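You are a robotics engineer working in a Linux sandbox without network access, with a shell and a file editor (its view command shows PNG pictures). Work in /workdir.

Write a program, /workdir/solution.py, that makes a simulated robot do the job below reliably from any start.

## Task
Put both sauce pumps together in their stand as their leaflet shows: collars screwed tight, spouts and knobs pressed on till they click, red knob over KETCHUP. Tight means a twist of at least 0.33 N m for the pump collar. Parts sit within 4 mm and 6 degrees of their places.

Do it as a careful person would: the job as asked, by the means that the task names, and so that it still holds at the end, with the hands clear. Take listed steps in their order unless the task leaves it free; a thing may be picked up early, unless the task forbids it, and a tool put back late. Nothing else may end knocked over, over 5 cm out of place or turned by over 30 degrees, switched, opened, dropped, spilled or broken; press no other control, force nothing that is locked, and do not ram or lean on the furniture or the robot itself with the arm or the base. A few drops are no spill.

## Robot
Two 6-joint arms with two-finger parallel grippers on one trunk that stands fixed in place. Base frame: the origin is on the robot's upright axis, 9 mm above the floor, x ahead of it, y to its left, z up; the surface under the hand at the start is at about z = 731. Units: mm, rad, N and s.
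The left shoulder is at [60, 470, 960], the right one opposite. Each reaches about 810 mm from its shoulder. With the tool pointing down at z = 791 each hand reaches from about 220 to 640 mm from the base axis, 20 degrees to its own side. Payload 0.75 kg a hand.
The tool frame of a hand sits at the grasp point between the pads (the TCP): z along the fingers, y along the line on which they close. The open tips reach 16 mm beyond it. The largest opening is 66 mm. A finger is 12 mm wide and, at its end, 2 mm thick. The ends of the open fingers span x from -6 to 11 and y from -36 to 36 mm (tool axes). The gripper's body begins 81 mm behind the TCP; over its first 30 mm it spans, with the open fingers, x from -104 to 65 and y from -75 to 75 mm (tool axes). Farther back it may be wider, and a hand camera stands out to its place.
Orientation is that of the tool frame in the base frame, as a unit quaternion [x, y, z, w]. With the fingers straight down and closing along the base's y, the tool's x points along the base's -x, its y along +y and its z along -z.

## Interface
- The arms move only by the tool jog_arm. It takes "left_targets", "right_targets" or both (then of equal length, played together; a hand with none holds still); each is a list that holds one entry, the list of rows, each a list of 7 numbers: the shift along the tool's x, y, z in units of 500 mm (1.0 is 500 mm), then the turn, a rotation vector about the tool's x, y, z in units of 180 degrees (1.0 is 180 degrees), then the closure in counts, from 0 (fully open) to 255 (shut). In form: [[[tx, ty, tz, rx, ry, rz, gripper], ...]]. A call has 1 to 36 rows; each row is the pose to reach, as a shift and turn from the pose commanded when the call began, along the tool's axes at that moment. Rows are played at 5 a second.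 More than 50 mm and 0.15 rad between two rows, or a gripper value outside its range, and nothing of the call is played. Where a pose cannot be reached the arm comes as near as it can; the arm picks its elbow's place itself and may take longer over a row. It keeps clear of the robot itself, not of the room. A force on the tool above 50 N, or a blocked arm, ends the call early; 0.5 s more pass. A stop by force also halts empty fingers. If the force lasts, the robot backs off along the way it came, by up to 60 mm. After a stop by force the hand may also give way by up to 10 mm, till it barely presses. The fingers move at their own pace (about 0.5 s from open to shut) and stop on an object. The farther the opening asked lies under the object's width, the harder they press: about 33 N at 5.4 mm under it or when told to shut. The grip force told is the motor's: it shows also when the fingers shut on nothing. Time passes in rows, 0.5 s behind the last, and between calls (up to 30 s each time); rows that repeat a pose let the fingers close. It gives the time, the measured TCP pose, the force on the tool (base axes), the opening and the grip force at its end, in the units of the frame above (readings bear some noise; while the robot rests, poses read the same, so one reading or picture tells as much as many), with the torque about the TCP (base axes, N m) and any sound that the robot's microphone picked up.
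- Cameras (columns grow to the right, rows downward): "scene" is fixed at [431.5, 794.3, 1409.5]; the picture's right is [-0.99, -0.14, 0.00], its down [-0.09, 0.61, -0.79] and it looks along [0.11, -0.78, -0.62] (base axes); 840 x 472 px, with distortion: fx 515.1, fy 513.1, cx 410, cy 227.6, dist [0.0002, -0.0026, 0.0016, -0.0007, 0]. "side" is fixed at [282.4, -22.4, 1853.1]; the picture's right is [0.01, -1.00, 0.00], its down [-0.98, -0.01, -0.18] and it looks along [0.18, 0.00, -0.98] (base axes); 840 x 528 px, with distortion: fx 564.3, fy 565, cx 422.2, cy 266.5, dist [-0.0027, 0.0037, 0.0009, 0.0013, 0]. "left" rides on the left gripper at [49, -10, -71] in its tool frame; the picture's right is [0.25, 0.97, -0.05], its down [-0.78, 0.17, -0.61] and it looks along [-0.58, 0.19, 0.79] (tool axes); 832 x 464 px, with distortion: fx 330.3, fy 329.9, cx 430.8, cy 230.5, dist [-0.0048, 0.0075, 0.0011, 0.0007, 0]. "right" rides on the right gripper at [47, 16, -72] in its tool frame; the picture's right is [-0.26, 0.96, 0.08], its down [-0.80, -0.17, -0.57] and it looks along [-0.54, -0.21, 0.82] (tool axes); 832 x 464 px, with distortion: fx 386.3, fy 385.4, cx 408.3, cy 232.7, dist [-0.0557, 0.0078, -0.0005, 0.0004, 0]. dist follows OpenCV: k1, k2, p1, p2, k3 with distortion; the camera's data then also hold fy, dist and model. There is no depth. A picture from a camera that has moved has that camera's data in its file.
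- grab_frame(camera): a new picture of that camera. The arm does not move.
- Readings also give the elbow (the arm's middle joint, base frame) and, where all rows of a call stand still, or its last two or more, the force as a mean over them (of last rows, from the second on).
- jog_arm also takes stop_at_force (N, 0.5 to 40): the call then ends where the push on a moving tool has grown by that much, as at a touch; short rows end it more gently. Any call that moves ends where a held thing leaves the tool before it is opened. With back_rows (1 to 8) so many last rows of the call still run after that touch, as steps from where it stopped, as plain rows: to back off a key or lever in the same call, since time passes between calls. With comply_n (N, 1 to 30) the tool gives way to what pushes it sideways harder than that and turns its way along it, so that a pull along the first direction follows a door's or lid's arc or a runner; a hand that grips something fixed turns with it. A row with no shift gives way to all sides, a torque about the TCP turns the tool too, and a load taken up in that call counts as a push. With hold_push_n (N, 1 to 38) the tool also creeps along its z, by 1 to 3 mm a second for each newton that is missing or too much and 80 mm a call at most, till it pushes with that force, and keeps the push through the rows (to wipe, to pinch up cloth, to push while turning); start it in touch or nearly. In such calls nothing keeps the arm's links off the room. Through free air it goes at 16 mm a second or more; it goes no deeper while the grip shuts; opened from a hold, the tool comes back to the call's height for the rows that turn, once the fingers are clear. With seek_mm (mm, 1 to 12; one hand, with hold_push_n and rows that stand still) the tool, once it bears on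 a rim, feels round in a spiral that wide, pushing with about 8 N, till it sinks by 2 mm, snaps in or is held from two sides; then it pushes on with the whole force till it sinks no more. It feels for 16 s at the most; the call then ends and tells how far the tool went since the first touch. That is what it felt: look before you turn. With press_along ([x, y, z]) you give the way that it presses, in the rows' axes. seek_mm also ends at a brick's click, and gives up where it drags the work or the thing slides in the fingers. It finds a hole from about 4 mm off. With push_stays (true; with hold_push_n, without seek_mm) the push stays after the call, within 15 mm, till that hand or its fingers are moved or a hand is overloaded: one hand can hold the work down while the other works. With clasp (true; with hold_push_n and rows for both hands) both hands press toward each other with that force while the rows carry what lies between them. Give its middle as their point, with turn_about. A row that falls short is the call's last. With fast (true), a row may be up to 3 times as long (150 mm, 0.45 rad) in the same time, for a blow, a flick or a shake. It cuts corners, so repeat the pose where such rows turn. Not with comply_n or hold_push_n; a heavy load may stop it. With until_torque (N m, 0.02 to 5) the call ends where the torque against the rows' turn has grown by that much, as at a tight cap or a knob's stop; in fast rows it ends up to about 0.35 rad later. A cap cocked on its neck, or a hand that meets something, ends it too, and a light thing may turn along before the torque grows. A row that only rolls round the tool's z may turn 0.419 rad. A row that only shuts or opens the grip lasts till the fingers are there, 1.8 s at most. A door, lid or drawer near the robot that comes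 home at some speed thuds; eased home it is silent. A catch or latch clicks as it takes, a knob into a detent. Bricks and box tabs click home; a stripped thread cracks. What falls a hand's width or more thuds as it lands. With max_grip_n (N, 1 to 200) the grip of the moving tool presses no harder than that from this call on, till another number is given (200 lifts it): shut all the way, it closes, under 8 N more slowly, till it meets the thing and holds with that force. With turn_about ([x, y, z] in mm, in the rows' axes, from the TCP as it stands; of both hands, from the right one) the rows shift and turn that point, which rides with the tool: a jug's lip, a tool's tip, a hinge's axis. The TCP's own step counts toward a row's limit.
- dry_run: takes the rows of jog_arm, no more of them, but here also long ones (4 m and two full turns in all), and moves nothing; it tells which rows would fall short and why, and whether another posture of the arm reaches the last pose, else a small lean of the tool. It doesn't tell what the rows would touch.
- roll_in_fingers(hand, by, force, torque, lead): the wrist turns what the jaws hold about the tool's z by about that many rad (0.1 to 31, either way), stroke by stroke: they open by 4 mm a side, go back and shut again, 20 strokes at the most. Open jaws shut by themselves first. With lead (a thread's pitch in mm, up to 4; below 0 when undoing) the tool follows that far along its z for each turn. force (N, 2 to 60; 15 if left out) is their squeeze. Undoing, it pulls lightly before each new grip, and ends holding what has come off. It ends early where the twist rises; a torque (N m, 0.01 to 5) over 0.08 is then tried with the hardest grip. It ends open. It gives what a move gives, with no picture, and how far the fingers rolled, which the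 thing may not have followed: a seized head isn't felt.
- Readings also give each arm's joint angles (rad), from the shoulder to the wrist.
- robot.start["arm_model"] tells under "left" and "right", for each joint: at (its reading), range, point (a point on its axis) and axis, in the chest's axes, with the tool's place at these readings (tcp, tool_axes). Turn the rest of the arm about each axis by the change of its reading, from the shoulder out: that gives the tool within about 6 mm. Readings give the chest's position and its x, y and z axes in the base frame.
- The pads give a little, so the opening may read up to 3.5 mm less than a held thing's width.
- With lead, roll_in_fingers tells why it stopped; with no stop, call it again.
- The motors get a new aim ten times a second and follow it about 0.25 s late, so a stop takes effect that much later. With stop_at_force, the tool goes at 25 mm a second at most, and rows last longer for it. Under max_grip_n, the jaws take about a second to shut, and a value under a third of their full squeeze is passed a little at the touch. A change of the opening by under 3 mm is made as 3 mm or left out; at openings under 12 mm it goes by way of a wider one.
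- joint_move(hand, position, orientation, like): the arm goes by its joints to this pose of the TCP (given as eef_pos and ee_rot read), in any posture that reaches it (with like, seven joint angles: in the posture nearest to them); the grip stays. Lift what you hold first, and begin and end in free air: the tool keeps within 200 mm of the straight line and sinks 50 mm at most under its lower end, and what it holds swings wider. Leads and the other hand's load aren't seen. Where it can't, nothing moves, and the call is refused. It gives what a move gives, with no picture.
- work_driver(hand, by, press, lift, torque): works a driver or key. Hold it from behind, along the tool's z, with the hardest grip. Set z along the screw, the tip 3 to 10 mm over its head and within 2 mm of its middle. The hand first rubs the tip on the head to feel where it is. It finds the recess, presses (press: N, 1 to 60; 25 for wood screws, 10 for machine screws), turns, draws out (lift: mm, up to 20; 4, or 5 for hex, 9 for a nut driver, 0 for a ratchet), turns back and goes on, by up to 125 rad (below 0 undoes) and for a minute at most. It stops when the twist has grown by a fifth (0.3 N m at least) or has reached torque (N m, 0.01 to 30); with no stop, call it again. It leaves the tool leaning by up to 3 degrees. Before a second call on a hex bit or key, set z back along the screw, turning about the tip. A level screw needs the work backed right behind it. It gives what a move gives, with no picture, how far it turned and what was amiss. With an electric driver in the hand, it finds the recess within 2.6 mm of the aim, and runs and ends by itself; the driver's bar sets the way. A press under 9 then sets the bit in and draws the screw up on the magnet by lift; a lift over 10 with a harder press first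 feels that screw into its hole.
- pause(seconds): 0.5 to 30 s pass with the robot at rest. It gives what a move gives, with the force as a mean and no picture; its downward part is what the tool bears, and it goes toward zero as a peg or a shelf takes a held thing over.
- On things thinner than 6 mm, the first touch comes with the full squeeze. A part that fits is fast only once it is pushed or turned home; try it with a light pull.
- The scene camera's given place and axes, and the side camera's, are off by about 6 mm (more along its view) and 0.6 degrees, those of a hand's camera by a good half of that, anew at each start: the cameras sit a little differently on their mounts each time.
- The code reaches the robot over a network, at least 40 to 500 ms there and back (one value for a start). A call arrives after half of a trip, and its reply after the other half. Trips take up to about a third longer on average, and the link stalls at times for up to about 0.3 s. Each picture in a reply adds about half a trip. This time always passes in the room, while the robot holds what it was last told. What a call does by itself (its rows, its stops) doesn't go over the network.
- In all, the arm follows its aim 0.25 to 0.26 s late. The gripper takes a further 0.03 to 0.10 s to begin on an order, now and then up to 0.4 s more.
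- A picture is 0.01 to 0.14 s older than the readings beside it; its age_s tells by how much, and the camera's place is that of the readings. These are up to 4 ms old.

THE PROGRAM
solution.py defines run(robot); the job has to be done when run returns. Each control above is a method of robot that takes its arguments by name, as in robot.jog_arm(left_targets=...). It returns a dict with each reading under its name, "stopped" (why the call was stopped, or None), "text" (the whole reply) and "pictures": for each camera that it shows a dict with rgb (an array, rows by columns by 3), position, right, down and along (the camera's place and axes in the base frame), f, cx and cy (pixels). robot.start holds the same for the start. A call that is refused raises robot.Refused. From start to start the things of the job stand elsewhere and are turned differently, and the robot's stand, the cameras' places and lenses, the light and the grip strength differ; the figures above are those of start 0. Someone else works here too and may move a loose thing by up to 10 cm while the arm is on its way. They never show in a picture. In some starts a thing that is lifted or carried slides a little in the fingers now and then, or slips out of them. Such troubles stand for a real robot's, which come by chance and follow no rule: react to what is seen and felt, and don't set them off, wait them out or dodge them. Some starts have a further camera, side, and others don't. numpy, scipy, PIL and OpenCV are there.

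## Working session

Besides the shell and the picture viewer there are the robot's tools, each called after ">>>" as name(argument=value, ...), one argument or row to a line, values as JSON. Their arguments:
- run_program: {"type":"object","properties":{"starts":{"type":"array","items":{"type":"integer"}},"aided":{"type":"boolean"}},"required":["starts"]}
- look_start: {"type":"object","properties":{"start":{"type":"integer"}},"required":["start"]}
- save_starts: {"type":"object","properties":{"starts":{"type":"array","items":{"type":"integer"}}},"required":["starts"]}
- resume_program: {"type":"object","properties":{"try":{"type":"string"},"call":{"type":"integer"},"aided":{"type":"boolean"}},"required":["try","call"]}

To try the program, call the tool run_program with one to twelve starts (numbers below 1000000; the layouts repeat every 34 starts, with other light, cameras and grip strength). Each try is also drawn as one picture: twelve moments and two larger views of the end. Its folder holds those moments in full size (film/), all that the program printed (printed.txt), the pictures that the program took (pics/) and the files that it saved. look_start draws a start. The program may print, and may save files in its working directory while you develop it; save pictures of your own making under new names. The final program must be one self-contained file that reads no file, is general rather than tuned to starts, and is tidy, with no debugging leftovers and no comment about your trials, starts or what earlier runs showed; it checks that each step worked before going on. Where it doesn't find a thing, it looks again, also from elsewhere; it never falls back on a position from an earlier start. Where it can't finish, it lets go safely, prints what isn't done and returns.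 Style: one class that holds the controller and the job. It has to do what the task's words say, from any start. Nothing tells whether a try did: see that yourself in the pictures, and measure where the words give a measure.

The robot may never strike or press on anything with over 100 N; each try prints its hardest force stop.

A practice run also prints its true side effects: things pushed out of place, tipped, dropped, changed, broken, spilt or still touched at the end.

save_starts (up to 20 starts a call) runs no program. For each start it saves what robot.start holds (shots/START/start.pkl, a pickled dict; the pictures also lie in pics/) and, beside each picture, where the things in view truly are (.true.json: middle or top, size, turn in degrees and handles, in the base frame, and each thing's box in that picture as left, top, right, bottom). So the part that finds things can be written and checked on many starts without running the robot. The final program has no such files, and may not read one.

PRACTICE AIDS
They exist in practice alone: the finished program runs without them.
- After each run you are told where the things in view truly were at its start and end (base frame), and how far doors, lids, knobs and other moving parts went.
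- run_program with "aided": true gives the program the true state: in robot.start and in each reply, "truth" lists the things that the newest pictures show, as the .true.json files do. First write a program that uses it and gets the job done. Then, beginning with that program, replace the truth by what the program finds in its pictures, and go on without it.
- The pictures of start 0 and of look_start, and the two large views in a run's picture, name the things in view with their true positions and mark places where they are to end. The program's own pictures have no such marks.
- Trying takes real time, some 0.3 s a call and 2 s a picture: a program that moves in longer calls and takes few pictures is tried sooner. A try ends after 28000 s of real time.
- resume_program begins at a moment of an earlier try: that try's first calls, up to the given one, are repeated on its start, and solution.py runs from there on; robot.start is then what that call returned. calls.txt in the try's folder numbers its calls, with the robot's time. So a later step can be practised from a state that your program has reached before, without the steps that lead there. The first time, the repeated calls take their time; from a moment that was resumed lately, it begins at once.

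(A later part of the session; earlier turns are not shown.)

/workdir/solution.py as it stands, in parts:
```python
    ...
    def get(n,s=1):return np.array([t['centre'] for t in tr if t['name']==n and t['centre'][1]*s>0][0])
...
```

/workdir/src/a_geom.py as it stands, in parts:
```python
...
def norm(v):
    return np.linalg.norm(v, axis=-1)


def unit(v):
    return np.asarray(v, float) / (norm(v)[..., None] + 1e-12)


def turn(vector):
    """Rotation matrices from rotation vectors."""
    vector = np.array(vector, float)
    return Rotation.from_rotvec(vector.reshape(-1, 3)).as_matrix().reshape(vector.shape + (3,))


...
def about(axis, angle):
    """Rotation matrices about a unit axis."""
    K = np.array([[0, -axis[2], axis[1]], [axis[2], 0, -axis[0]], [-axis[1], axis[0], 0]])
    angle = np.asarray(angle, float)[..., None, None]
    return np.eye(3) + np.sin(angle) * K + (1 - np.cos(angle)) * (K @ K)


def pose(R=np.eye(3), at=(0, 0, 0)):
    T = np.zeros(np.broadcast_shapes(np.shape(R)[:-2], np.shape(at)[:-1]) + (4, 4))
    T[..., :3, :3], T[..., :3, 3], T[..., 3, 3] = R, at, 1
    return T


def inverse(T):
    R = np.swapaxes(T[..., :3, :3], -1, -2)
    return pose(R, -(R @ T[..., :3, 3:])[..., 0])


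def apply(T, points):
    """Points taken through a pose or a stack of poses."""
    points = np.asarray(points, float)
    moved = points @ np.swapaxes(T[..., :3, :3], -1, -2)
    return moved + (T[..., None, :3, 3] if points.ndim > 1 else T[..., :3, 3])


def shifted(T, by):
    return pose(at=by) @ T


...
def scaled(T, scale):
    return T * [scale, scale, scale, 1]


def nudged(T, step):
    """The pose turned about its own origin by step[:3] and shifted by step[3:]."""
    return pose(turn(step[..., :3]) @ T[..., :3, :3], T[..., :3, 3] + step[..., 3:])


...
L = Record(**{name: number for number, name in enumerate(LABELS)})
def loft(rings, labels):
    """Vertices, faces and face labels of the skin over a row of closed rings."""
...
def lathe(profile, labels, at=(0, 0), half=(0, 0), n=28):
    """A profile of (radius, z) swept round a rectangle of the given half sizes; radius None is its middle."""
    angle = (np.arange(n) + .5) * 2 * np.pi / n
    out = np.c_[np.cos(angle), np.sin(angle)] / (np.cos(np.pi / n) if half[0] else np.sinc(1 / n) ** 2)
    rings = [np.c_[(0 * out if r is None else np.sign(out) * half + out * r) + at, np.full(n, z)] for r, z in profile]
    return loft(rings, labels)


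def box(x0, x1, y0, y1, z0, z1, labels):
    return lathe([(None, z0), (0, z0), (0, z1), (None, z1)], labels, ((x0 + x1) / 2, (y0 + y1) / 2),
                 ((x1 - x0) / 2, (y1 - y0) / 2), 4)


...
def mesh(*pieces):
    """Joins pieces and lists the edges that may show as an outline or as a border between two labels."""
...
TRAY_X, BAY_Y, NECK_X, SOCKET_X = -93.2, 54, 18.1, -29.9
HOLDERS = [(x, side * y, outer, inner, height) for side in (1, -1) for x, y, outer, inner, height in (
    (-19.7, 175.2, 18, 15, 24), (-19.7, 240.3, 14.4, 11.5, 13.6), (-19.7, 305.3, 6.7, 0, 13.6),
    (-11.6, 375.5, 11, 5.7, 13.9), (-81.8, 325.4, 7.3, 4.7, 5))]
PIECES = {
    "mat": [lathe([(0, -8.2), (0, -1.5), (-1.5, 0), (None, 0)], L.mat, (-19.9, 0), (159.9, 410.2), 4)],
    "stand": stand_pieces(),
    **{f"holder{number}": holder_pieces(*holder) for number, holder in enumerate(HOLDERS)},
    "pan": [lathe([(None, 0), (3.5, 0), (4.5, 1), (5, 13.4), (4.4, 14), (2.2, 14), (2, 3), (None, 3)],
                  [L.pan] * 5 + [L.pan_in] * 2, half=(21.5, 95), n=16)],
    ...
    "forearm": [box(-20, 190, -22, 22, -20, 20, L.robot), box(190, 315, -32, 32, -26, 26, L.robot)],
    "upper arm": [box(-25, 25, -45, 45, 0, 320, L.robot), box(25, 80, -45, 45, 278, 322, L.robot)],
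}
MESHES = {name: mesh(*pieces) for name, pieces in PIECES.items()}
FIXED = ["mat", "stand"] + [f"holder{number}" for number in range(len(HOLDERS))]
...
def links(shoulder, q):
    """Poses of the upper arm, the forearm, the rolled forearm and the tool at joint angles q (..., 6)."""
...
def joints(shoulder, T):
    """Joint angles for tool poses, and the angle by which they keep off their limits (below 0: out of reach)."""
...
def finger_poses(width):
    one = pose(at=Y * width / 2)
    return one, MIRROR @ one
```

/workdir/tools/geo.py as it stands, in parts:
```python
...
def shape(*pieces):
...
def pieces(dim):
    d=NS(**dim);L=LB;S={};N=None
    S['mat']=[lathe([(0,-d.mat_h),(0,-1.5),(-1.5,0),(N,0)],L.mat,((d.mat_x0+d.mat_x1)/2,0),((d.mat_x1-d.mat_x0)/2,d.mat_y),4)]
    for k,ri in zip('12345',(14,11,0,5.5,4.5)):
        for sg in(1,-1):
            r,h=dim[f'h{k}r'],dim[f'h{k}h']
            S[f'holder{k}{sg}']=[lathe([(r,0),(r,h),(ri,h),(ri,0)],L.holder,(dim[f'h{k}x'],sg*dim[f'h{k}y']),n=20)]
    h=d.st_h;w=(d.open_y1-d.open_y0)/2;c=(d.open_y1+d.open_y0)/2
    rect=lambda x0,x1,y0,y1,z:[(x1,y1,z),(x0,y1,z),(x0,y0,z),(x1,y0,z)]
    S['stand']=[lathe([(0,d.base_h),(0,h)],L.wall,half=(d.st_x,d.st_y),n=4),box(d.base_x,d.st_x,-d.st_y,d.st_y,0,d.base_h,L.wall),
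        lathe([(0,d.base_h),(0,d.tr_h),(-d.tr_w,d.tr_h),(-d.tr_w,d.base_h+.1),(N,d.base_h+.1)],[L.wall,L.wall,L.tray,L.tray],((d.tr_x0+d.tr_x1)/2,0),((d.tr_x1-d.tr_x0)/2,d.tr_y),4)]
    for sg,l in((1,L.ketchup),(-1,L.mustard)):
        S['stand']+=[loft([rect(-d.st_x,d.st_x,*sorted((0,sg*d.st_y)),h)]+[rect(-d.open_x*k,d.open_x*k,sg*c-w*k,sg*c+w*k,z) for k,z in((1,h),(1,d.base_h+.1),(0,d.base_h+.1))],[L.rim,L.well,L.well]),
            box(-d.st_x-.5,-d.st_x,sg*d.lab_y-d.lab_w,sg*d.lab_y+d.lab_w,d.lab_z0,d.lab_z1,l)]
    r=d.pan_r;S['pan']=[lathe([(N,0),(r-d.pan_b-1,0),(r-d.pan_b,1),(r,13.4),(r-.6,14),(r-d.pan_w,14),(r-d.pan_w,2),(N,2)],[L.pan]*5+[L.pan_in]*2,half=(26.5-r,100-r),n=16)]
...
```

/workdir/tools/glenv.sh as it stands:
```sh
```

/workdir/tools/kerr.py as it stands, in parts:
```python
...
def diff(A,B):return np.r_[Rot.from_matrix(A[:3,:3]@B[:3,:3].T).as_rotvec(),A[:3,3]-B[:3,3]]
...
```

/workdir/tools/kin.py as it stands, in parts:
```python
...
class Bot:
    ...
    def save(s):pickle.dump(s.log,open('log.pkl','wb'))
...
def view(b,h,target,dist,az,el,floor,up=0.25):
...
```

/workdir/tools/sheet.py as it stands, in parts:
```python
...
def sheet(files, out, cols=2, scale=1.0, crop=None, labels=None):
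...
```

View /workdir/v/a.png

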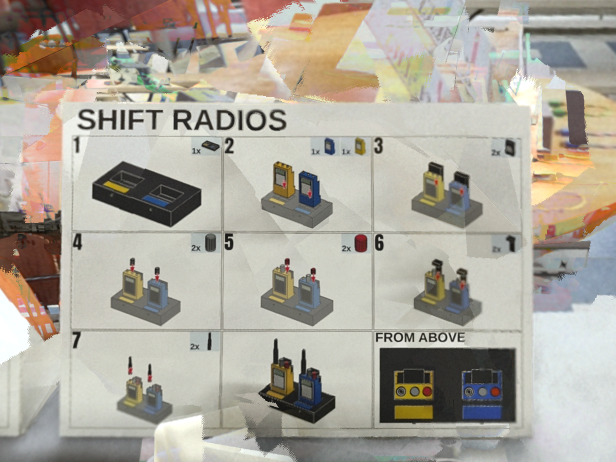

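```bash
cd /workdir && cat > tools/render.py <<'EOF'
"""Deferred GL renderer with voxel cone tracing, for training pictures."""
import sys;sys.path.insert(0,'/workdir/src')
import OpenGL;OpenGL.ERROR_CHECKING=True
from OpenGL import EGL
from OpenGL.GL import *
from OpenGL.GL import shaders
import ctypes
from a_geom import *
d=EGL.eglGetDisplay(EGL.EGL_DEFAULT_DISPLAY);EGL.eglInitialize(d,None,None);EGL.eglBindAPI(EGL.EGL_OPENGL_API)
ctx=EGL.eglCreateContext(d,None,EGL.EGL_NO_CONTEXT,None);EGL.eglMakeCurrent(d,EGL.EGL_NO_SURFACE,EGL.EGL_NO_SURFACE,ctx)
TABLE,MAT,ROBOT,STEEL,BLACK,WHITE,KNOB,LABK,LABM,LEAF1,LEAF2,CHROME,PLAT,YELLOW,CARD,OTHERM=range(16)
N=None
def bev(p,b=.4):
    o=[p[0]]
    for A,B,C in zip(p,p[1:],p[2:]):
        a,m,c=(np.array([-30 if q[0] is None else q[0],q[1]],float) for q in(A,B,C))
        if abs(unit(a-m)@unit(c-m))>.8:o.append(B);continue
        k=min(b,norm(a-m)*.4,norm(c-m)*.4);u,v=unit(a-m)*k,unit(c-m)*k;o+=[tuple(m+u),tuple(m+(u+v)*.29),tuple(m+v)]
    return o+[p[-1]]
def rbox(x0,x1,y0,y1,z0,z1,m,r=1.):return lathe(bev([(N,z0),(r,z0),(r,z1),(N,z1)],r*.95),m,((x0+x1)/2,(y0+y1)/2),((x1-x0)/2-r,(y1-y0)/2-r),8)
def rl(p,m,at=(0,0),half=(0,0),n=36,b=.4):return lathe(bev(p,b),m,at,half,n)
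def moved(T,p):return apply(T,p[0]),p[1],p[2]
def coil():
    t=np.linspace(0,9.3,112);z=np.interp(t,[0,.9,8.4,9.3],[1,2.6,47.4,49]);a=t*2*np.pi;o=np.c_[np.cos(a),np.sin(a),0*a];b=np.arange(6)[:,None]*np.pi/3
    return loft((o*9.1+z[:,None]*Z)[:,None]+1.08*(o[:,None]*np.sin(b)+Z*np.cos(b)),CHROME)
def remat(p,m):return p[0],p[1],p[2]*0+m
def plate():
    a=np.sort(np.r_[(np.arange(32)+.5)*np.pi/16-np.pi,[np.arctan2(y,x-NECK_X) for x in(-52,52) for y in(-47,47)]]);o=np.c_[np.cos(a),np.sin(a)]
    r=np.minimum((52-NECK_X*np.sign(o[:,0]))/abs(o[:,0]),47/abs(o[:,1]))[:,None];R=lambda r,z:np.c_[o*r+[NECK_X,0],0*a+z]
    return loft([R(14.5,6),R(r,6),R(r,7.7),R(r-.15,8),R(r-.5,8.1),R(14.5,8.1),R(14.5,6)],STEEL)
VIS={'mat':[rbox(-179.8,140,-410.2,410.2,-12,0,MAT,2.2)],
 'stand':[rbox(-124.6,59.4,-111.8,111.8,0,6,STEEL,.8),rbox(-59.4,-52.3,-111.8,111.8,6,84.2,STEEL,1.2),rbox(52.3,59.4,-111.8,111.8,6,84.2,STEEL,1.2)]+[rbox(-52.3,52.3,a,b,6,84.2,STEEL,1.3) for a,b in((-111.8,-101.2),(-6.8,6.8),(101.2,111.8))]
   +[rbox(a,a+2.9,-107,107,6,10.8,STEEL,.5) for a in(-124.8,-64.5)]+[rbox(-121.9,-64.5,a,a+2.9,6,10.8,STEEL,.5) for a in(-107,104.1)]+[box(-59.9,-59.4,13.9,94.1,45.5,75.9,LABK),box(-59.9,-59.4,-94.1,-13.9,45.5,75.9,LABM)],
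 **{f'holder{k}':[rl([(o,0),(o,h),(i,h),(i,0)] if i else [(o,0),(o,h),(N,h)],MAT,(x,y),n=28)] for k,(x,y,o,i,h) in enumerate(HOLDERS)},
 'pan':[rl([(N,0),(4.5,0),(5,14),(2.2,14),(2,3),(N,3)],BLACK,half=(21.5,95),n=20,b=1)],
 'grate':[rbox(a,a+2.5,-94.5,94.5,0,16,STEEL,.4) for a in(-21.5,19)]+[rbox(-19,19,y-3.5,y+3.5,13.5,16,STEEL,.4) for y in np.linspace(-91,91,15)],
 'jar':[rl([(N,0),(6.6,0),(7,92),(4.6,92),(4.2,3),(N,3)],WHITE,half=(43,38),n=24,b=1)],
 'lid':[plate(),remat(PIECES['lid'][1],STEEL),lathe([(18,8.1),(18,12.8)]+[(18.9-.6*(k%2),13.8+1.42*k) for k in range(7)]+[(18.2,23.7),(18.2,24.3),(17.9,24.6),(14.6,24.6),(14.3,24.3),(14.3,8.1)],CHROME,(NECK_X,0),n=40),
    rl([(10.4,8.1),(10.4,22.5),(6.6,22.5),(5.8,21.7),(5.8,8.2),(N,8.2)],CHROME,(SOCKET_X,0),n=24)],
 'barrel':[rl([(5,0),(11.5,0),(13.7,3),(13.7,85),(17.5,85),(17.5,95),(12,95),(12,6),(5,4),(5,0)],WHITE,b=.3)],
 'ball':[lathe([(8.02*np.sin(a),8-8.02*np.cos(a)) for a in np.linspace(0,np.pi,17)],CHROME,n=28)],'spring':[coil()],
 'plunger':[rl([(N,0),(7.8,0),(10.3,2.5),(10.3,13),(5.9,13)],BLACK,n=28),lathe([(5.9,13),(5.9,71.5),(4.5,73),(N,73)],CHROME,n=24)],
 'collar':[rl([(20.5,0),(23.8,0),(23.8,25),(22.1,26.5),(6.8,26.5),(6.8,23),(20.5,23),(20.5,0)],BLACK,n=48)]+[lathe([(0,2),(1.1,3),(1.1,21),(0,22)],BLACK,(23.5*np.cos(a),23.5*np.sin(a)),n=8) for a in np.arange(28)*np.pi/14],
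 'knob':[rl([(N,14),(6.3,14),(6.3,1.5),(8,0),(13.9,0),(13.9,14.5),(21,15),(21,27),(18.1,30),(N,30)],KNOB,n=44,b=.2)],
 'spout':[rl([(N,0),(3.5,0),(4.6,1.5),(4.6,14.3),(8.5,14.3),(8.5,33),(N,33)],CHROME,n=24,b=.6),remat(PIECES['spout'][1],CHROME),box(-5.6,-4,-1,1,2,14,CHROME)],
 'finger':[remat(p,ROBOT) for p in PIECES['finger']],
 'palm':[box(-27,27,-75,75,-80,-75,ROBOT),box(-27,27,-75,75,-105,-99,ROBOT),box(-27,27,-75,-66,-105,-75,ROBOT),box(-27,27,66,75,-105,-75,ROBOT),box(-20,20,-40,40,-100,-80,ROBOT),box(-6,6,-70,70,-89,-80,ROBOT)]
    +[remat(PIECES['palm'][k],ROBOT) for k in(1,3,4)]+[moved(pose(about(Y,.45),(-81,0,-121)),rbox(-23,23,-23,23,-13,13,ROBOT,4)),rbox(-30,30,-25,25,-165,-157,ROBOT,2),rbox(-15,15,-36,36,-215,-175,ROBOT,3)],
 'cam':[box(-8,8,-8,8,-18,-2,ROBOT),moved(pose(about(X,-2.3),(0,0,-10)),box(-2,2,-2,2,0,38,ROBOT))],
 'forearm':[remat(p,ROBOT) for p in PIECES['forearm']],'upper arm':[remat(p,ROBOT) for p in PIECES['upper arm']],
 'platform':[box(-400,0,-700,700,-700,0,PLAT)]+[lathe([(r,0),(r,h),(N,h)],ROBOT,(-140,y),n=8) for y in(-470,470) for r,h in((125,8),(85,75),(55,140))],
 'table':[lathe(bev([(60,-35),(60,-8.2),(N,-8.2)],3),TABLE,half=(310,530),n=24)],
 'leaf1':[box(0,1.5,0,435,0,305,LEAF1),box(1.5,2,0,435,0,305,CARD)],'leaf2':[box(0,1.5,-435,0,0,305,LEAF2),box(1.5,2,-435,0,0,305,CARD)],'foot':[box(0,170,-435,435,-8.2,-6.5,CARD)]}
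LAB={k:mesh(*v) for k,v in PIECES.items()}
for k in('palm','cam','platform'):LAB[k]=mesh(*[remat(p,L.robot) for p in VIS[k]])
for k in('table','leaf1','leaf2','foot'):LAB[k]=mesh(*[remat(p,0) for p in VIS[k]])
def vao(a):
    a=np.ascontiguousarray(a,'f');v=glGenVertexArrays(1);glBindVertexArray(v);glBindBuffer(GL_ARRAY_BUFFER,glGenBuffers(1));glBufferData(GL_ARRAY_BUFFER,a.nbytes,a,GL_STATIC_DRAW)
    for i,(n,o) in enumerate(((3,0),(3,12),(1,24))):glEnableVertexAttribArray(i);glVertexAttribPointer(i,n,GL_FLOAT,False,28,ctypes.c_void_p(o))
    return v,len(a)
def arrays(m,smooth):
    P=m.V[m.F];A=norm(np.cross(P[:,1]-P[:,0],P[:,2]-P[:,0]))/2;n=np.repeat(m.N,3,0)
    if smooth:
        f=m.F.ravel();o=np.argsort(f);ang=np.arccos(np.clip((unit(np.roll(P,1,1)-P)*unit(np.roll(P,2,1)-P)).sum(2),-1,1)).ravel();w=np.repeat(A,3)*ang;n2=n.copy()
        for g in np.split(o,np.flatnonzero(np.diff(f[o]))+1):n2[g]=unit(((n[g]@n[g].T>smooth)*w[g])@n[g])
        n=n2
    return np.c_[P.reshape(-1,3),n,np.repeat(m.labels,3)],P,A
GV,GL_,PTS={},{},{};_r=np.random.default_rng(0)
for k in VIS:
    m=mesh(*VIS[k]);a,P,A=arrays(m,.85);GV[k]=vao(a);GL_[k]=vao(arrays(LAB[k],0)[0])
    if k in('table','mat','foot','platform','upper arm'):continue
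    i=_r.choice(len(A),int(A.sum()/(2.2 if not k.startswith(('leaf','fore','palm','stand','jar')) else 4 if not k.startswith('leaf') else 10)),p=A/A.sum());p=(P[i]*_r.dirichlet([1,1,1],len(i))[...,None]).sum(1);n=m.N[i]
    sh=.5+.5*n[:,2]*(n[:,2]>0)+.25*n[:,2]*(n[:,2]<0);mt=m.labels[i]
    if k.startswith('leaf'):sh[:]=.7;mt=mt*0+CARD
    if k=='stand':sh=np.where(p[:,0]>-52,.3+p[:,2]/200,.8)
    o=np.argsort(n[:,2]);PTS[k]=(p[o].astype('f'),mt[o],sh[o].astype('f'))
VS='''#version 330
layout(location=0) in vec3 p;layout(location=1) in vec3 n;layout(location=2) in float m;uniform mat4 M,VP;out vec3 P,Nn,Q;flat out int mt;
void main(){vec4 w=M*vec4(p,1);P=w.xyz;Q=p;Nn=mat3(M)*n;mt=int(m+.5);gl_Position=VP*w;}'''
FG='''#version 330
in vec3 P,Nn,Q;flat in int mt;uniform vec4 mats[16];uniform int yellow;uniform vec3 seed;uniform float cloud;uniform sampler2D atlas;uniform sampler3D noise;
layout(location=0) out vec4 a;layout(location=1) out vec4 b;layout(location=2) out vec4 c;
void main(){vec4 m=mats[(mt==6&&yellow==1)?13:mt];vec2 uv=vec2(0);
 if(mt==7)uv=vec2((94.1-Q.y)/80.2*.5,.76+(75.9-Q.z)/30.4*.24);if(mt==8)uv=vec2(.5+(-13.9-Q.y)/80.2*.5,.76+(75.9-Q.z)/30.4*.24);
 if(mt==9)uv=vec2((435-Q.y)/870,(305-Q.z)/305*.72);if(mt==10)uv=vec2(.5-Q.y/870,(305-Q.z)/305*.72);
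 if(mt==7||mt==8)uv=clamp(uv,vec2((mt-7)*.5+.03,.8),vec2((mt-7)*.5+.47,.96));
 if(mt>6&&mt<11){vec3 t=texture(atlas,uv,-.7).rgb;m.rgb*=t*t;}
 vec3 z=textureLod(noise,P/900.+seed,0).rgb+.6*textureLod(noise,P/260.+seed,0).rgb+.35*textureLod(noise,P/70.,0).rgb-.975;
 a=vec4(P,1);b=vec4(normalize(Nn),clamp(m.a*(1+z.y*cloud*.7),.1,1));c=vec4(m.rgb*(1+z.x*cloud*(mt==1?1.:.4)),(mt==3||mt==11)?1:0);}'''
FL='''#version 330
in vec3 P,Nn,Q;flat in int mt;out vec4 o;void main(){o=vec4(float(mt)/255.);}'''
VQ='''#version 330
void main(){gl_Position=vec4(gl_VertexID==1?3:-1,gl_VertexID==2?3:-1,0,1);}'''
FS='''#version 330
uniform sampler2D ga,gb,gc,env;uniform sampler3D vox;uniform vec3 eye,v0,vs,amb,gnd,matc;uniform float cell,envk,envrot,bgk;uniform mat3 ray;uniform vec4 ld[5];uniform vec3 lc[5];out vec4 o;
vec3 E(vec3 d,float l){vec3 t=textureLod(env,vec2(atan(d.y,d.x)/6.2832+envrot,acos(clamp(d.z,-.999,.999))/3.1416),l).rgb;return t*t;}
vec4 cone(vec3 p,vec3 d,float t,float tn,int n,float g){vec4 s=vec4(0);
 for(int i=0;i<n;i++){float dia=max(cell,2*t*tn),st=max(dia*g,t*.16);vec4 v=textureLod(vox,(p+d*t-v0)*vs,log2(dia/cell));float k=1-exp(-v.a*st/cell*1.3);s+=(1-s.a)*k*vec4(v.rgb/max(v.a,1e-4),1);t+=st;}return s;}
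void main(){ivec2 u=ivec2(gl_FragCoord.xy);vec4 A=texelFetch(ga,u,0);vec3 c=E(normalize(ray*vec3(gl_FragCoord.xy,1)),0)*bgk;
 for(int once=0;once<int(A.w);once++){vec4 B=texelFetch(gb,u,0),C=texelFetch(gc,u,0);vec3 P=A.xyz,n=B.xyz,v=normalize(eye-P);float nv=dot(n,v);if(nv<.02){n=normalize(n+v*(.02-nv));nv=.02;}
 float al=B.w*B.w;vec3 t=normalize(cross(n,vec3(.02,.03,1))+vec3(1e-4,0,0)),b=cross(n,t),p=P+n*cell*1.3,irr=vec3(0);float open=0;
 for(int k=0;k<4;k++){vec3 d=k==3?n:normalize(n*.85+t*cos(k*2.094)+b*sin(k*2.094));vec4 s=cone(p,d,cell*1.2,.33,6,1.3);irr+=(s.rgb*.45+(1-s.a)*mix(gnd,amb,smoothstep(-.5,.4,d.z)))*.25;open+=(1-s.a)*.25;}
 irr*=.35+.65*smoothstep(0.,.5,open);
 vec3 F0=mix(vec3(.04),C.rgb,C.w),sp=vec3(0),r=reflect(-v,n);
 for(int k=0;k<5;k++){vec3 l=ld[k].xyz;float nl=max(dot(n,l),0),sh=open*open;if(k<2)sh=1-cone(p+n*cell*.7,normalize(l+n*.15),cell*1.5,.15,9,1.8).a;
  vec3 h=normalize(l+v);float a2=al*al+ld[k].w,nh=max(dot(n,h),0),D=a2/pow(nh*nh*(a2-1)+1,2),kk=al*.5;irr+=lc[k]*nl*sh;sp+=lc[k]*sh*nl*D*(F0+(1-F0)*pow(1-max(dot(h,v),0),5))/(4*(nl*(1-kk)+kk)*(nv*(1-kk)+kk));}
 vec4 s=cone(p,normalize(r+n*al*.5),cell,al*.9,C.w>.5?22:0,1.);vec3 q=P-r*(P.z+2)/min(r.z,-1e-3);float w=al*length(q-P)+1;
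 vec3 far=mix(mix(gnd*1.5,matc,smoothstep(w,-w,max(abs(q.x+20)-160,abs(q.y)-410))),E(r,log2(al*600+1))*envk,smoothstep(-al-.12,al-.05,r.z));
 sp+=(s.rgb*(.45+.55*open)+(1-s.a)*far*(C.w>.5?1:open))*(F0+(max(vec3(1-B.w),F0)-F0)*pow(1-nv,5));c=C.rgb*(1-C.w*.9)*irr+sp*(1-C.w*.1);}
 o=vec4(c,1);}'''
def prog(v,f):return shaders.compileProgram(shaders.compileShader(v,GL_VERTEX_SHADER),shaders.compileShader(f,GL_FRAGMENT_SHADER),validate=False)
PG,PL,PS=prog(VS,FG),prog(VS,FL),prog(VQ,FS);_u={}
def U(p,n):
    if (p,n) not in _u:_u[p,n]=glGetUniformLocation(p,n)
    return _u[p,n]
def tex(unit_,target,mip,wrap):
    t=glGenTextures(1);glActiveTexture(GL_TEXTURE0+unit_);glBindTexture(target,t);glTexParameteri(target,GL_TEXTURE_MIN_FILTER,mip);glTexParameteri(target,GL_TEXTURE_MAG_FILTER,GL_LINEAR if mip!=GL_NEAREST else mip)
    for w in(GL_TEXTURE_WRAP_S,GL_TEXTURE_WRAP_T,GL_TEXTURE_WRAP_R):glTexParameteri(target,w,wrap)
    return t
def image(unit_,a):
    t=tex(unit_,GL_TEXTURE_2D,GL_LINEAR_MIPMAP_LINEAR,GL_REPEAT);glTexImage2D(GL_TEXTURE_2D,0,GL_RGBA8,a.shape[1],a.shape[0],0,GL_RGB,GL_UNSIGNED_BYTE,np.ascontiguousarray(a));glGenerateMipmap(GL_TEXTURE_2D);return t
def fbo(units,w,h,fmt):
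    f=glGenFramebuffers(1);glBindFramebuffer(GL_FRAMEBUFFER,f)
    for k,u in enumerate(units):t=tex(u,GL_TEXTURE_2D,GL_NEAREST,GL_REPEAT);glTexImage2D(GL_TEXTURE_2D,0,fmt,w,h,0,GL_RGBA,GL_FLOAT,None);glFramebufferTexture2D(GL_FRAMEBUFFER,GL_COLOR_ATTACHMENT0+k,GL_TEXTURE_2D,t,0)
    r=glGenRenderbuffers(1);glBindRenderbuffer(GL_RENDERBUFFER,r);glRenderbufferStorage(GL_RENDERBUFFER,GL_DEPTH_COMPONENT32F,w,h);glFramebufferRenderbuffer(GL_FRAMEBUFFER,GL_DEPTH_ATTACHMENT,GL_RENDERBUFFER,r)
    glDrawBuffers(len(units),[GL_COLOR_ATTACHMENT0+k for k in range(len(units))]);return f
lf=np.load('/workdir/data/leaf_raw.npy');at=np.zeros((1024,2048,3),'u1');lf[1][845:870,310:600]=lf[1][845:870,700:990];lf[0][825:870,620:820]=lf[0][835:845,590:600].mean((0,1))
at[:737,:1024]=cv2.resize(lf[0][195:868,180:1115],(1024,737));at[:737,1024:]=cv2.resize(lf[1][212:868,128:1056],(1024,737));at[737:760]=at[736];at[760:,:1024]=(185,35,30);at[760:,1024:]=(228,180,30)
cv2.putText(at,'KETCHUP',(125,960),0,5.6,(240,240,235),24,cv2.LINE_AA);cv2.putText(at,'MUSTARD',(1130,960),0,5.6,(45,35,20),24,cv2.LINE_AA);image(5,at)
tex(6,GL_TEXTURE_3D,GL_LINEAR,GL_REPEAT);glTexImage3D(GL_TEXTURE_3D,0,GL_RGBA8,32,32,32,0,GL_RGBA,GL_UNSIGNED_BYTE,_r.integers(0,256,(32,32,32,4),'u1'))
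tex(4,GL_TEXTURE_3D,GL_LINEAR_MIPMAP_NEAREST,GL_CLAMP_TO_EDGE);VD=(160,160,112)
pr=np.load('/workdir/data/pano_raw.npy');ENV=[]
for k in range(3):
    l,r=pr[2*k].astype('f'),pr[2*k+1].astype('f');l*=150/l[300:560,1250:1900].mean((0,1));r*=140/r[400:520,1000:1250].mean((0,1));p=np.concatenate([r[:,:1100],l[:,1100:]],1)
    p[545:,820:1320]=p[545:,1320:1820][:,::-1];p[780:]=p[780:536:-1];p=p.clip(0,255).astype('u1');m=cv2.dilate((p.max(2)<3).astype('u1'),np.ones((5,5)));p=np.where(m[...,None],np.roll(p,600,1),p)
    ENV.append(image(3,(p*[1,.985,.94]).astype('u1')))
FB={}
def voxels(items,mats,centre,cell):
    v0=np.r_[centre[:2]-80*cell,-4*cell];v=np.zeros(VD[::-1],'u4');pack=lambda c:(np.clip(c,0,1)*255).astype('u4')@np.array([1,256,65536],'u4')+np.uint32(255<<24)
    col=mats[:,:3].astype('f').copy();col[[STEEL,CHROME]]*=.75;col[LABK]*=(1,.1,.08);col[LABM]*=(1.2,.8,.05);ix=lambda x,a:int(np.clip((x-v0[a])/cell,0,160))
    v[:max(1,4-int(8/cell+.5))]=pack(col[TABLE]);v[:4,ix(-410,1):ix(410,1),ix(-180,0):ix(140,0)]=pack(col[MAT]+.02);f=v.ravel()
    for k,T,y in items:
        if k not in PTS or np.abs(apply(T,LAB[k].middle)-centre)[:2].max()>80*cell+LAB[k].radius:continue
        p,m,sh=(a[::1 if cell<4 else 4] for a in PTS[k]);i=((p@T[:3,:3].T.astype('f')+(T[:3,3]-v0).astype('f'))/np.float32(cell)).astype('i');ok=(i[:,0]>0)&(i[:,0]<159)&(i[:,1]>0)&(i[:,1]<159)&(i[:,2]>0)&(i[:,2]<104)
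        f[((i[:,2]*160+i[:,1])*160+i[:,0])[ok]]=pack(col[YELLOW if y else m[ok]]*sh[ok,None])
    glActiveTexture(GL_TEXTURE4);a=v.view('u1').reshape(*VD[::-1],4)
    for l in range(5):
        D,H,W=a.shape[:3];glTexImage3D(GL_TEXTURE_3D,l,GL_RGBA8,W,H,D,0,GL_RGBA,GL_UNSIGNED_BYTE,a)
        if l<4:b=cv2.resize(a.reshape(D*H,W,4),None,fx=.5,fy=.5,interpolation=cv2.INTER_AREA).reshape(D//2,2,-1);a=cv2.addWeighted(b[:,0],.5,b[:,1],.5,0).reshape(D//2,H//2,W//2,4)
    glTexParameteri(GL_TEXTURE_3D,GL_TEXTURE_MAX_LEVEL,4);glUseProgram(PS);glUniform3f(U(PS,'v0'),*v0);glUniform3f(U(PS,'vs'),*(1/(np.array(VD)*cell)));glUniform1f(U(PS,'cell'),cell)
def draw(p,G,items,C,f,cx,cy,w,h):
    Pm=np.array([[2*f/w,0,2*(cx+.5)/w-1,0],[0,2*f/h,2*(cy+.5)/h-1,0],[0,0,1.002,-10],[0,0,1,0]]);I=inverse(C);glUseProgram(p);glUniformMatrix4fv(U(p,'VP'),1,True,(Pm@I).astype('f'))
    glEnable(GL_DEPTH_TEST);glClear(GL_COLOR_BUFFER_BIT|GL_DEPTH_BUFFER_BIT);pl=unit(np.array([Pm[3]+Pm[0],Pm[3]-Pm[0],Pm[3]+Pm[1],Pm[3]-Pm[1]])[:,:3])
    for k,T,y in items:
        if (pl@apply(I@T,LAB[k].middle)).min()<-LAB[k].radius*1.1:continue
        glUniformMatrix4fv(U(p,'M'),1,True,T.astype('f'))
        if k=='knob' and p==PG:glUniform1i(U(p,'yellow'),y)
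        glBindVertexArray(G[k][0]);glDrawArrays(GL_TRIANGLES,0,G[k][1])
def setup(w,h,ss=1.5):
    W,H=int(w*ss),int(h*ss);FB.update(g=fbo((0,1,2),W,H,GL_RGBA32F),s=fbo((7,),W,H,GL_RGBA32F),l=fbo((8,),w,h,GL_RGBA8),w=w,h=h,ss=ss)
def labels(items,C,f,cx,cy):
    w,h=FB['w'],FB['h'];glBindFramebuffer(GL_FRAMEBUFFER,FB['l']);glViewport(0,0,w,h);draw(PL,GL_,items,C,f,cx,cy,w,h)
    return np.frombuffer(glReadPixels(0,0,w,h,GL_RGBA,GL_UNSIGNED_BYTE),'u1').reshape(h,w,4)[...,0].copy()
def colour(items,look,C,f,cx,cy):
    w,h,ss=FB['w'],FB['h'],FB['ss'];W,H=int(w*ss),int(h*ss);glBindFramebuffer(GL_FRAMEBUFFER,FB['g']);glViewport(0,0,W,H);glUseProgram(PG)
    glUniform4fv(U(PG,'mats'),16,look.mats.astype('f'));glUniform3f(U(PG,'seed'),*look.seed);glUniform1f(U(PG,'cloud'),look.cloud);glUniform1i(U(PG,'atlas'),5);glUniform1i(U(PG,'noise'),6);draw(PG,GV,items,C,f,cx,cy,w,h)
    glBindFramebuffer(GL_FRAMEBUFFER,FB['s']);glDisable(GL_DEPTH_TEST);glUseProgram(PS);glActiveTexture(GL_TEXTURE3);glBindTexture(GL_TEXTURE_2D,ENV[look.env])
    for k,n in enumerate(('ga','gb','gc','env','vox')):glUniform1i(U(PS,n),k)
    for n,v in(('eye',C[:3,3]),('amb',look.amb),('gnd',look.mats[TABLE,:3]*.45+look.mats[MAT,:3]*.3),('matc',look.mats[MAT,:3]+.02)):glUniform3f(U(PS,n),*v)
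    for n in('envk','envrot','bgk'):glUniform1f(U(PS,n),getattr(look,n))
    glUniformMatrix3fv(U(PS,'ray'),1,True,(C[:3,:3]@np.array([[1/ss/f,0,-(cx+.5)/f],[0,1/ss/f,-(cy+.5)/f],[0,0,1]])).astype('f'));glUniform4fv(U(PS,'ld'),5,look.ld.astype('f'));glUniform3fv(U(PS,'lc'),5,look.lc.astype('f'))
    glDrawArrays(GL_TRIANGLES,0,3);a=np.empty((H,W,4),'f');glReadPixels(0,0,W,H,GL_RGBA,GL_FLOAT,a)
    return cv2.resize(np.minimum(np.nan_to_num(a,copy=False),3),(w,h),interpolation=cv2.INTER_AREA)[...,:3]
EOF
cat > tools/synth.py <<'EOF'
import sys,time,pickle;sys.path.insert(0,'/workdir/tools')
from render import *
cv2.setNumThreads(1)
rng=np.random.default_rng(int(sys.argv[1]) if len(sys.argv)>1 else 0);Un=rng.uniform;G=rng.normal;P=lambda p:rng.random()<p
def lighting(look):
    az=Un(0,6.28,5);el=np.r_[Un(.6,1.35,2),Un(.25,1,3)];look.ld=np.c_[np.cos(az)*np.cos(el),np.sin(az)*np.cos(el),np.sin(el),Un(.04,.13,5)**2]
    k=Un(.3,1,5)*[1.5,1.3,1,1,1];a=Un(.25,.5);look.lc=(k/(k@np.sin(el))*(1-a))[:,None]*np.exp(G(0,.03,(5,3)));look.amb=a*np.array([1,.97,.88])*np.exp(G(0,.03,3))
    look.envk=a*Un(2.2,4);look.envrot=.5+(G(0,.05) if P(.5) else Un(0,1));look.bgk=Un(.5,1.2);look.env=rng.integers(3);look.seed=Un(0,1,3);look.cloud=Un(.05,.55)
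def materials():
    m=np.ones((16,4));j=lambda s,t=.03:np.exp(G(0,s)+G(0,t,3))
    m[TABLE]=*(np.array([.56,.56,.56])*j(.12) if P(.93) else Un(.15,.6)*j(0,.3)),Un(.4,.7);m[MAT]=*(np.array([.027,.15,.072])*j(.2,.14)),Un(.4,.6);m[ROBOT]=*(.024*j(.3)),Un(.38,.6);m[PLAT]=*(.05*j(.3)),.5
    s=np.array([.72,.71,.67])*j(.08,.015);m[STEEL]=*s,Un(.25,.42);m[CHROME]=*s,Un(.2,.38);m[BLACK]=*(.02*j(.3,.05)),Un(.35,.55);m[WHITE]=*(np.array([.8,.79,.72])*j(.06,.02)),Un(.3,.55)
    m[KNOB]=*(np.array([.62,.025,.02])*j(.12,.15)),Un(.3,.5);m[YELLOW]=*(np.array([.8,.5,.02])*j(.08,.08)),Un(.3,.5);m[LABK]=*j(.1,.07),.55;m[LABM]=*j(.1,.07),.55;m[LEAF1]=m[LEAF2]=*(1.05*j(.1,.02)),.7;m[CARD]=*(np.array([.62,.6,.54])*j(.1)),.7
    return m
HOME=dict(pan=(-135,230),grate=(-135,-230),jar=(75,180),lid=(75,305),barrel=(-19.7,175.2),ball=(-81.8,325.4),spring=(-19.7,305.3),plunger=(-19.7,240.3),collar=(-75,180),knob=(-75,250),spout=(-11.6,375.5))
def seat(k,s):
    if k in('pan','grate'):return pose(about(Z,G(0,.008)),(TRAY_X+G(0,.8),G(0,1.5),6.1 if k=='pan' else 9.2))
    z=dict(jar=6.1,lid=92.1,barrel=31.7,ball=37,spring=Un(45,62),plunger=Un(92,116),collar=103.8+(Un(0,9) if P(.4) else 0),knob=Un(150,168),spout=100.3+(Un(0,6) if P(.2) else 0))[k]
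    return pose(about(Z,G(0,.015)),(dict(jar=0,lid=0,spout=SOCKET_X).get(k,NECK_X),s*BAY_Y,z))
def rest(k,xy,odd=True):
    R=np.eye(3)
    if k=='spout':R=about(X,rng.choice([-1,1])*(np.pi/2+Un(-.05,.25)))@about(Z,G(0,.12))
    elif odd and P(.2 if k not in('jar','lid','pan','grate') else .05):R=about(Y,np.pi if P(.3) or k in('lid','pan','grate') else np.pi/2-(.44 if k=='knob' else -.07 if k=='plunger' else 0))
    elif odd and P(.12):R=about(Y,G(0,.2))
    T=pose(about(Z,G(0,.25) if k in('pan','grate') and P(.8) else Un(0,6.28))@R);T[:2,3]=xy-apply(T,MESHES[k].middle)[:2];T[2,3]=-apply(T,MESHES[k].V)[:,2].min()-8.2*(xy[0]<-195 or abs(xy[1])>425);return T
def foot(k,T):
    V=apply(T,MESHES[k].V)[:,:2];return cv2.convexHull(V.astype('f'))
GRIP=dict(barrel=[(90,35),(70,27.4)],ball=[(8,16)],spring=[(42,19.5),(30,19.5)],plunger=[(62,11.8),(45,11.8)],collar=[(15,48.5)],knob=[(21,42)])
def grasp(k,T,side):
    """tool pose and width"""
    hd=-side*Un(-.3,1.4);tl=Un(0,1.2);a=np.array([np.sin(tl)*np.cos(hd),np.sin(tl)*np.sin(hd),-np.cos(tl)]);R=T[:3,:3]
    if k in GRIP or k=='lid':
        if k=='lid':c,w=((NECK_X,0,18),37.5) if P(.8) else ((SOCKET_X,0,16),20.8)
        else:z,w=GRIP[k][rng.integers(len(GRIP[k]))];c=(0,0,z)
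        y=np.cross(R[:,2] if k!='ball' else Z,a+.01*X)
    else:
        sg=rng.choice([-1,1]);o=dict(pan=[((0,G(0,30),9),53,X),((sg*25,G(0,30),10),3,X)],grate=[((0,G(0,30),13),43,X),((0,13*rng.integers(-2,3),14),7,Y)],jar=[((sg*49,G(0,15),80),2.4,X),((G(0,15),sg*44,80),2.4,Y)],
            spout=[((0,0,25),17,Y),((-Un(10,45),0,52),9.3,Y),((-Un(15,45),0,52),9.3,Z),((0,0,25),17,X),((0,0,25),17,about(Z,Un(0,6))@X)])[k];c,w,y=o[rng.integers(len(o))];y=R@y
    y=unit(y);a=unit(a-y*(a@y));x=np.cross(y,a)
    if (x@[np.cos(hd),np.sin(hd),1]>0)!=P(.15):x,y=-x,-y
    return pose(np.c_[x,y,a],apply(T,c)-a*Un(2,13)-x*G(3,2)),w
def mount(side):
    al=unit(np.array([-.59,side*.13,.79])+G(0,.05,3));r=unit(np.cross(np.cross(al,Y+side*G(.2,.08)*X),al));return pose(np.c_[r,np.cross(al,r),al],np.array([50,-side*14,-71])+G(0,[4,4,2.5]))
def aim(eye,at,roll=0):
    a=unit(at-eye);r=unit(np.cross(a,Z+1e-3*X));return pose(np.c_[r,np.cross(a,r),a]@about(Z,roll),eye)
def arm(T,w,M,side,base,k):
    sh=base+[0,470*side,0];wr=apply(T,(0,0,-200*k));q,ok=joints(sh,T);up,fo,_,_=links(sh,q);fo=shifted(fo,wr-apply(fo,300*X));S=scaled(T,k)
    return [('finger',S@F,0) for F in finger_poses(w)]+[('palm',S,0),('cam',S@M,0),('forearm',fo,0),('upper arm',up,0)]
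ORDER=[('pan',1),('grate',-1)]+[(k,s) for k in 'jar lid barrel ball spring plunger collar knob spout'.split() for s in(1,-1)]
def scene():
    k_=Un(1,1.08);base=np.array([-Un(500,590),G(0,50),Un(200,230)]);lx=Un(158,178);I=np.eye(4);fl=rng.choice([-1,1])
    items=[(n,I,0) for n in FIXED]+[('table',pose(about(Z,G(0,.04)),(G(10,20),G(0,40),0)),0),('platform',pose(about(Z,G(0,.04)),base+[140,0,-130]),0),('leaf1',pose(about(Y,.52),(lx,Un(5,35),-7)),0),('leaf2',pose(about(Y,.52),(lx,-Un(5,35),-7)),0),('foot',pose(at=(lx,0,0)),0)]
    order=[(k,s if k in('pan','grate') else s*fl) for k,s in ORDER];stage=0 if P(.12) else rng.integers(0,21);parts=[]
    used=[foot('stand',I)];held=[foot(f'holder{n}',I) for n in range(10)];off={s:np.r_[G(0,1,2),0] for s in(1,-1)};ky=rng.choice([-1,1])
    for n,(k,s) in enumerate(order):
        if n<stage:T=shifted(seat(k,s),off[s]*(n>1))
        else:
            h=np.array(HOME[k])*[1,1 if n<2 else s]
            if k in('barrel','ball','spring','plunger','spout') and P(.25):T=pose(about(Z,Un(0,6.28)),(*h,3.5*(k=='ball')))
            else:
                for t in range(60):
                    xy=h+G(0,12+t,2) if P(.5) or k in('jar','lid') and P(.7) else np.array([Un(-260,60),Un(-440,440)]);T=rest(k,xy);f=foot(k,T)
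                    if f[:,0,0].max()<155 and all(cv2.intersectConvexConvex(f,u)[0]<1 for u in used+held):break
            used.append(foot(k,T))
        parts.append([k,T,int(k=='knob' and s==(-1 if n<stage else ky))])
    n=min(stage,19) if P(.8) else rng.integers(min(stage,19),20);k,s=order[n];side=s if P(.8) else -s;T=parts[n][1];mode=rng.choice(['pick','lift','place','done'],p=[.33,.17,.4,.1])
    if mode in('place','done') and stage<20:T=shifted(seat(k,s),off[s])
    if mode=='place':
        up=dict(jar=80,barrel=85,ball=90,spring=75,plunger=20,collar=Un(0,75),knob=15,spout=14).get(k,5);T=nudged(T,np.r_[G(0,.05,3),G(0,4,2),up+abs(G(0,18))] if P(.75) else np.r_[G(0,.01,3),0,0,Un(0,up)])
    if mode=='lift':T=nudged(T,np.r_[G(0,.1 if P(.6) else .8,3),G(0,10,2),Un(50,160)] if P(.75) else np.zeros(6))
    parts[n][1]=T;H,w=grasp(k,T,side);w/=k_;focus=apply(T,MESHES[k].middle)
    if mode in('pick','done'):w=66 if P(.6) else min(66,w+Un(8,30));u=Un(0,1)**1.3;H=nudged(H@pose(at=-Z*u*150),G(0,1,6)*np.r_[[.15]*3,[30]*3]*u+[0,0,0,0,0,u*40])
    M=mount(side);hand=arm(H,w,M,side,base,k_);C=scaled(scaled(H,k_)@M,1/k_);cams=[('own',C,Un(295,435))]*4
    M2=mount(-side);az=side*Un(.1,1.9);el=Un(.05,1.3);d=Un(130,330);at=focus if mode!='place' else T[:3,3];eye=at-d*np.array([np.cos(az)*np.cos(el),np.sin(az)*np.cos(el),-np.sin(el)]);eye[2]=max(eye[2],Un(110,170))
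    C2=aim(eye,at,np.pi+G(0,.6))@pose(turn([Un(-.1,.45),G(0,.15),0]));hand+=arm(C2@inverse(pose(M2[:3,:3],M2[:3,3]*k_)),66,M2,-side,base,k_);cams+=[('other',C2,Un(295,435))]*3
    near=[apply(t,MESHES[kk].middle) for kk,t,_ in parts];near=[p for p in near if norm(p-focus)<170]
    for _ in range(2):
        at=near[rng.integers(len(near))];az=G(0,.9);el=Un(.35,1.5);cams.append(('free',aim(at-Un(130,480)*np.array([np.cos(az)*np.cos(el),np.sin(az)*np.cos(el),-np.sin(el)]),at,G(0,.5))@pose(turn([G(0,.2),G(0,.35),0])),Un(295,435)))
    far=[]
    if P(.5):far=[('far',aim(np.array([-150,Un(700,900)*(1 if P(.8) else -1),660])+G(0,[120,50,60]),np.array([-60,0,0.])+G(0,50,3),G(0,.05)),Un(470,600)),('far',aim(np.array([-300,0,1100])+G(0,[90,80,80]),np.array([-100,0,0.])+G(0,20,3),G(0,.05)),Un(500,640))]
    if far:far.append(far[rng.integers(2)])
    return items+[tuple(p) for p in parts]+hand,parts,focus,T,cams,far
def tone(a):
    a=np.maximum(a,0)*np.float32(np.exp(G(.05,.22)));p=np.float32(Un(2,4));a=a/(1+a**p)**(1/p);return (a**np.float32(1/2.2)*255+.5).astype('u1')
def upright(C,jit=0):return int(np.round((np.arctan2(C[2,0],-C[2,1])+jit)/(np.pi/2)))%4
def crops(size=256):
    items,parts,focus,T,cams,far=scene();look=Record(mats=materials());out=[];mid=np.array([apply(t,MESHES[k].middle) for k,t,_ in parts])
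    for group,centre,cell in((cams,focus,2.6),(far,np.array([-60.,0,0]),6.)):
        if group:voxels(items,look.mats,centre,cell)
        for j,(kind,C,f) in enumerate(group):
            c=apply(inverse(C),np.r_[[focus,T[:3,3]],mid]);u=c[:,:2]/c[:,2:]*f;ok=np.flatnonzero((c[:,2]>20)&(np.abs(u)<[430,250]).all(1))
            if kind!='far' and j in(0,4) and j//4 in ok:at=u[j//4]+G(0,35,2)
            elif len(ok) and P(.78):w=1/c[ok,2];at=u[rng.choice(ok,p=w/w.sum())]+G(0,55,2)
            else:at=Un(-1,1,2)*[400,220]
            at=np.clip(at,[-416+size/2-20,-232+size/2-30],[416-size/2+20,232-size/2+30]);cx,cy=size/2-at;lab=labels(items,C,f,cx,cy)
            top=np.bincount(lab.ravel()).max()/lab.size
            if top>.97 or top>.8 and P(.7):continue
            lighting(look);k=upright(C,G(0,.12));out.append((np.rot90(tone(colour(items,look,C,f,cx,cy)),k),np.rot90(lab,k)))
    return out
if __name__=='__main__':
    setup(256,256)
    if len(sys.argv)<3:
        from sheet import sheet
        crops();t=time.time();o=[]
        while len(o)<42:o+=crops()
        print((time.time()-t)/len(o));sheet([a[...,::-1] for a,b in o[:42]],'v/a.png',7)
    else:
        for b in range(int(sys.argv[2])):
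            o=[]
            while len(o)<1000:o+=crops()
            np.save(f'/workdir/data/tmp{sys.argv[1]}.npy',np.array([np.dstack(x) for x in o[:1000]]));import os;os.rename(f'/workdir/data/tmp{sys.argv[1]}.npy',f'/workdir/data/syn_{sys.argv[1]}_{b}.npy')
EOF
. tools/glenv.sh; export LP_NUM_THREADS=0 OPENBLAS_NUM_THREADS=1; time python tools/synth.py 1
```

```text
0.12579808993773026
real	0m8.417s
user	0m8.060s
sys	0m0.212s
```

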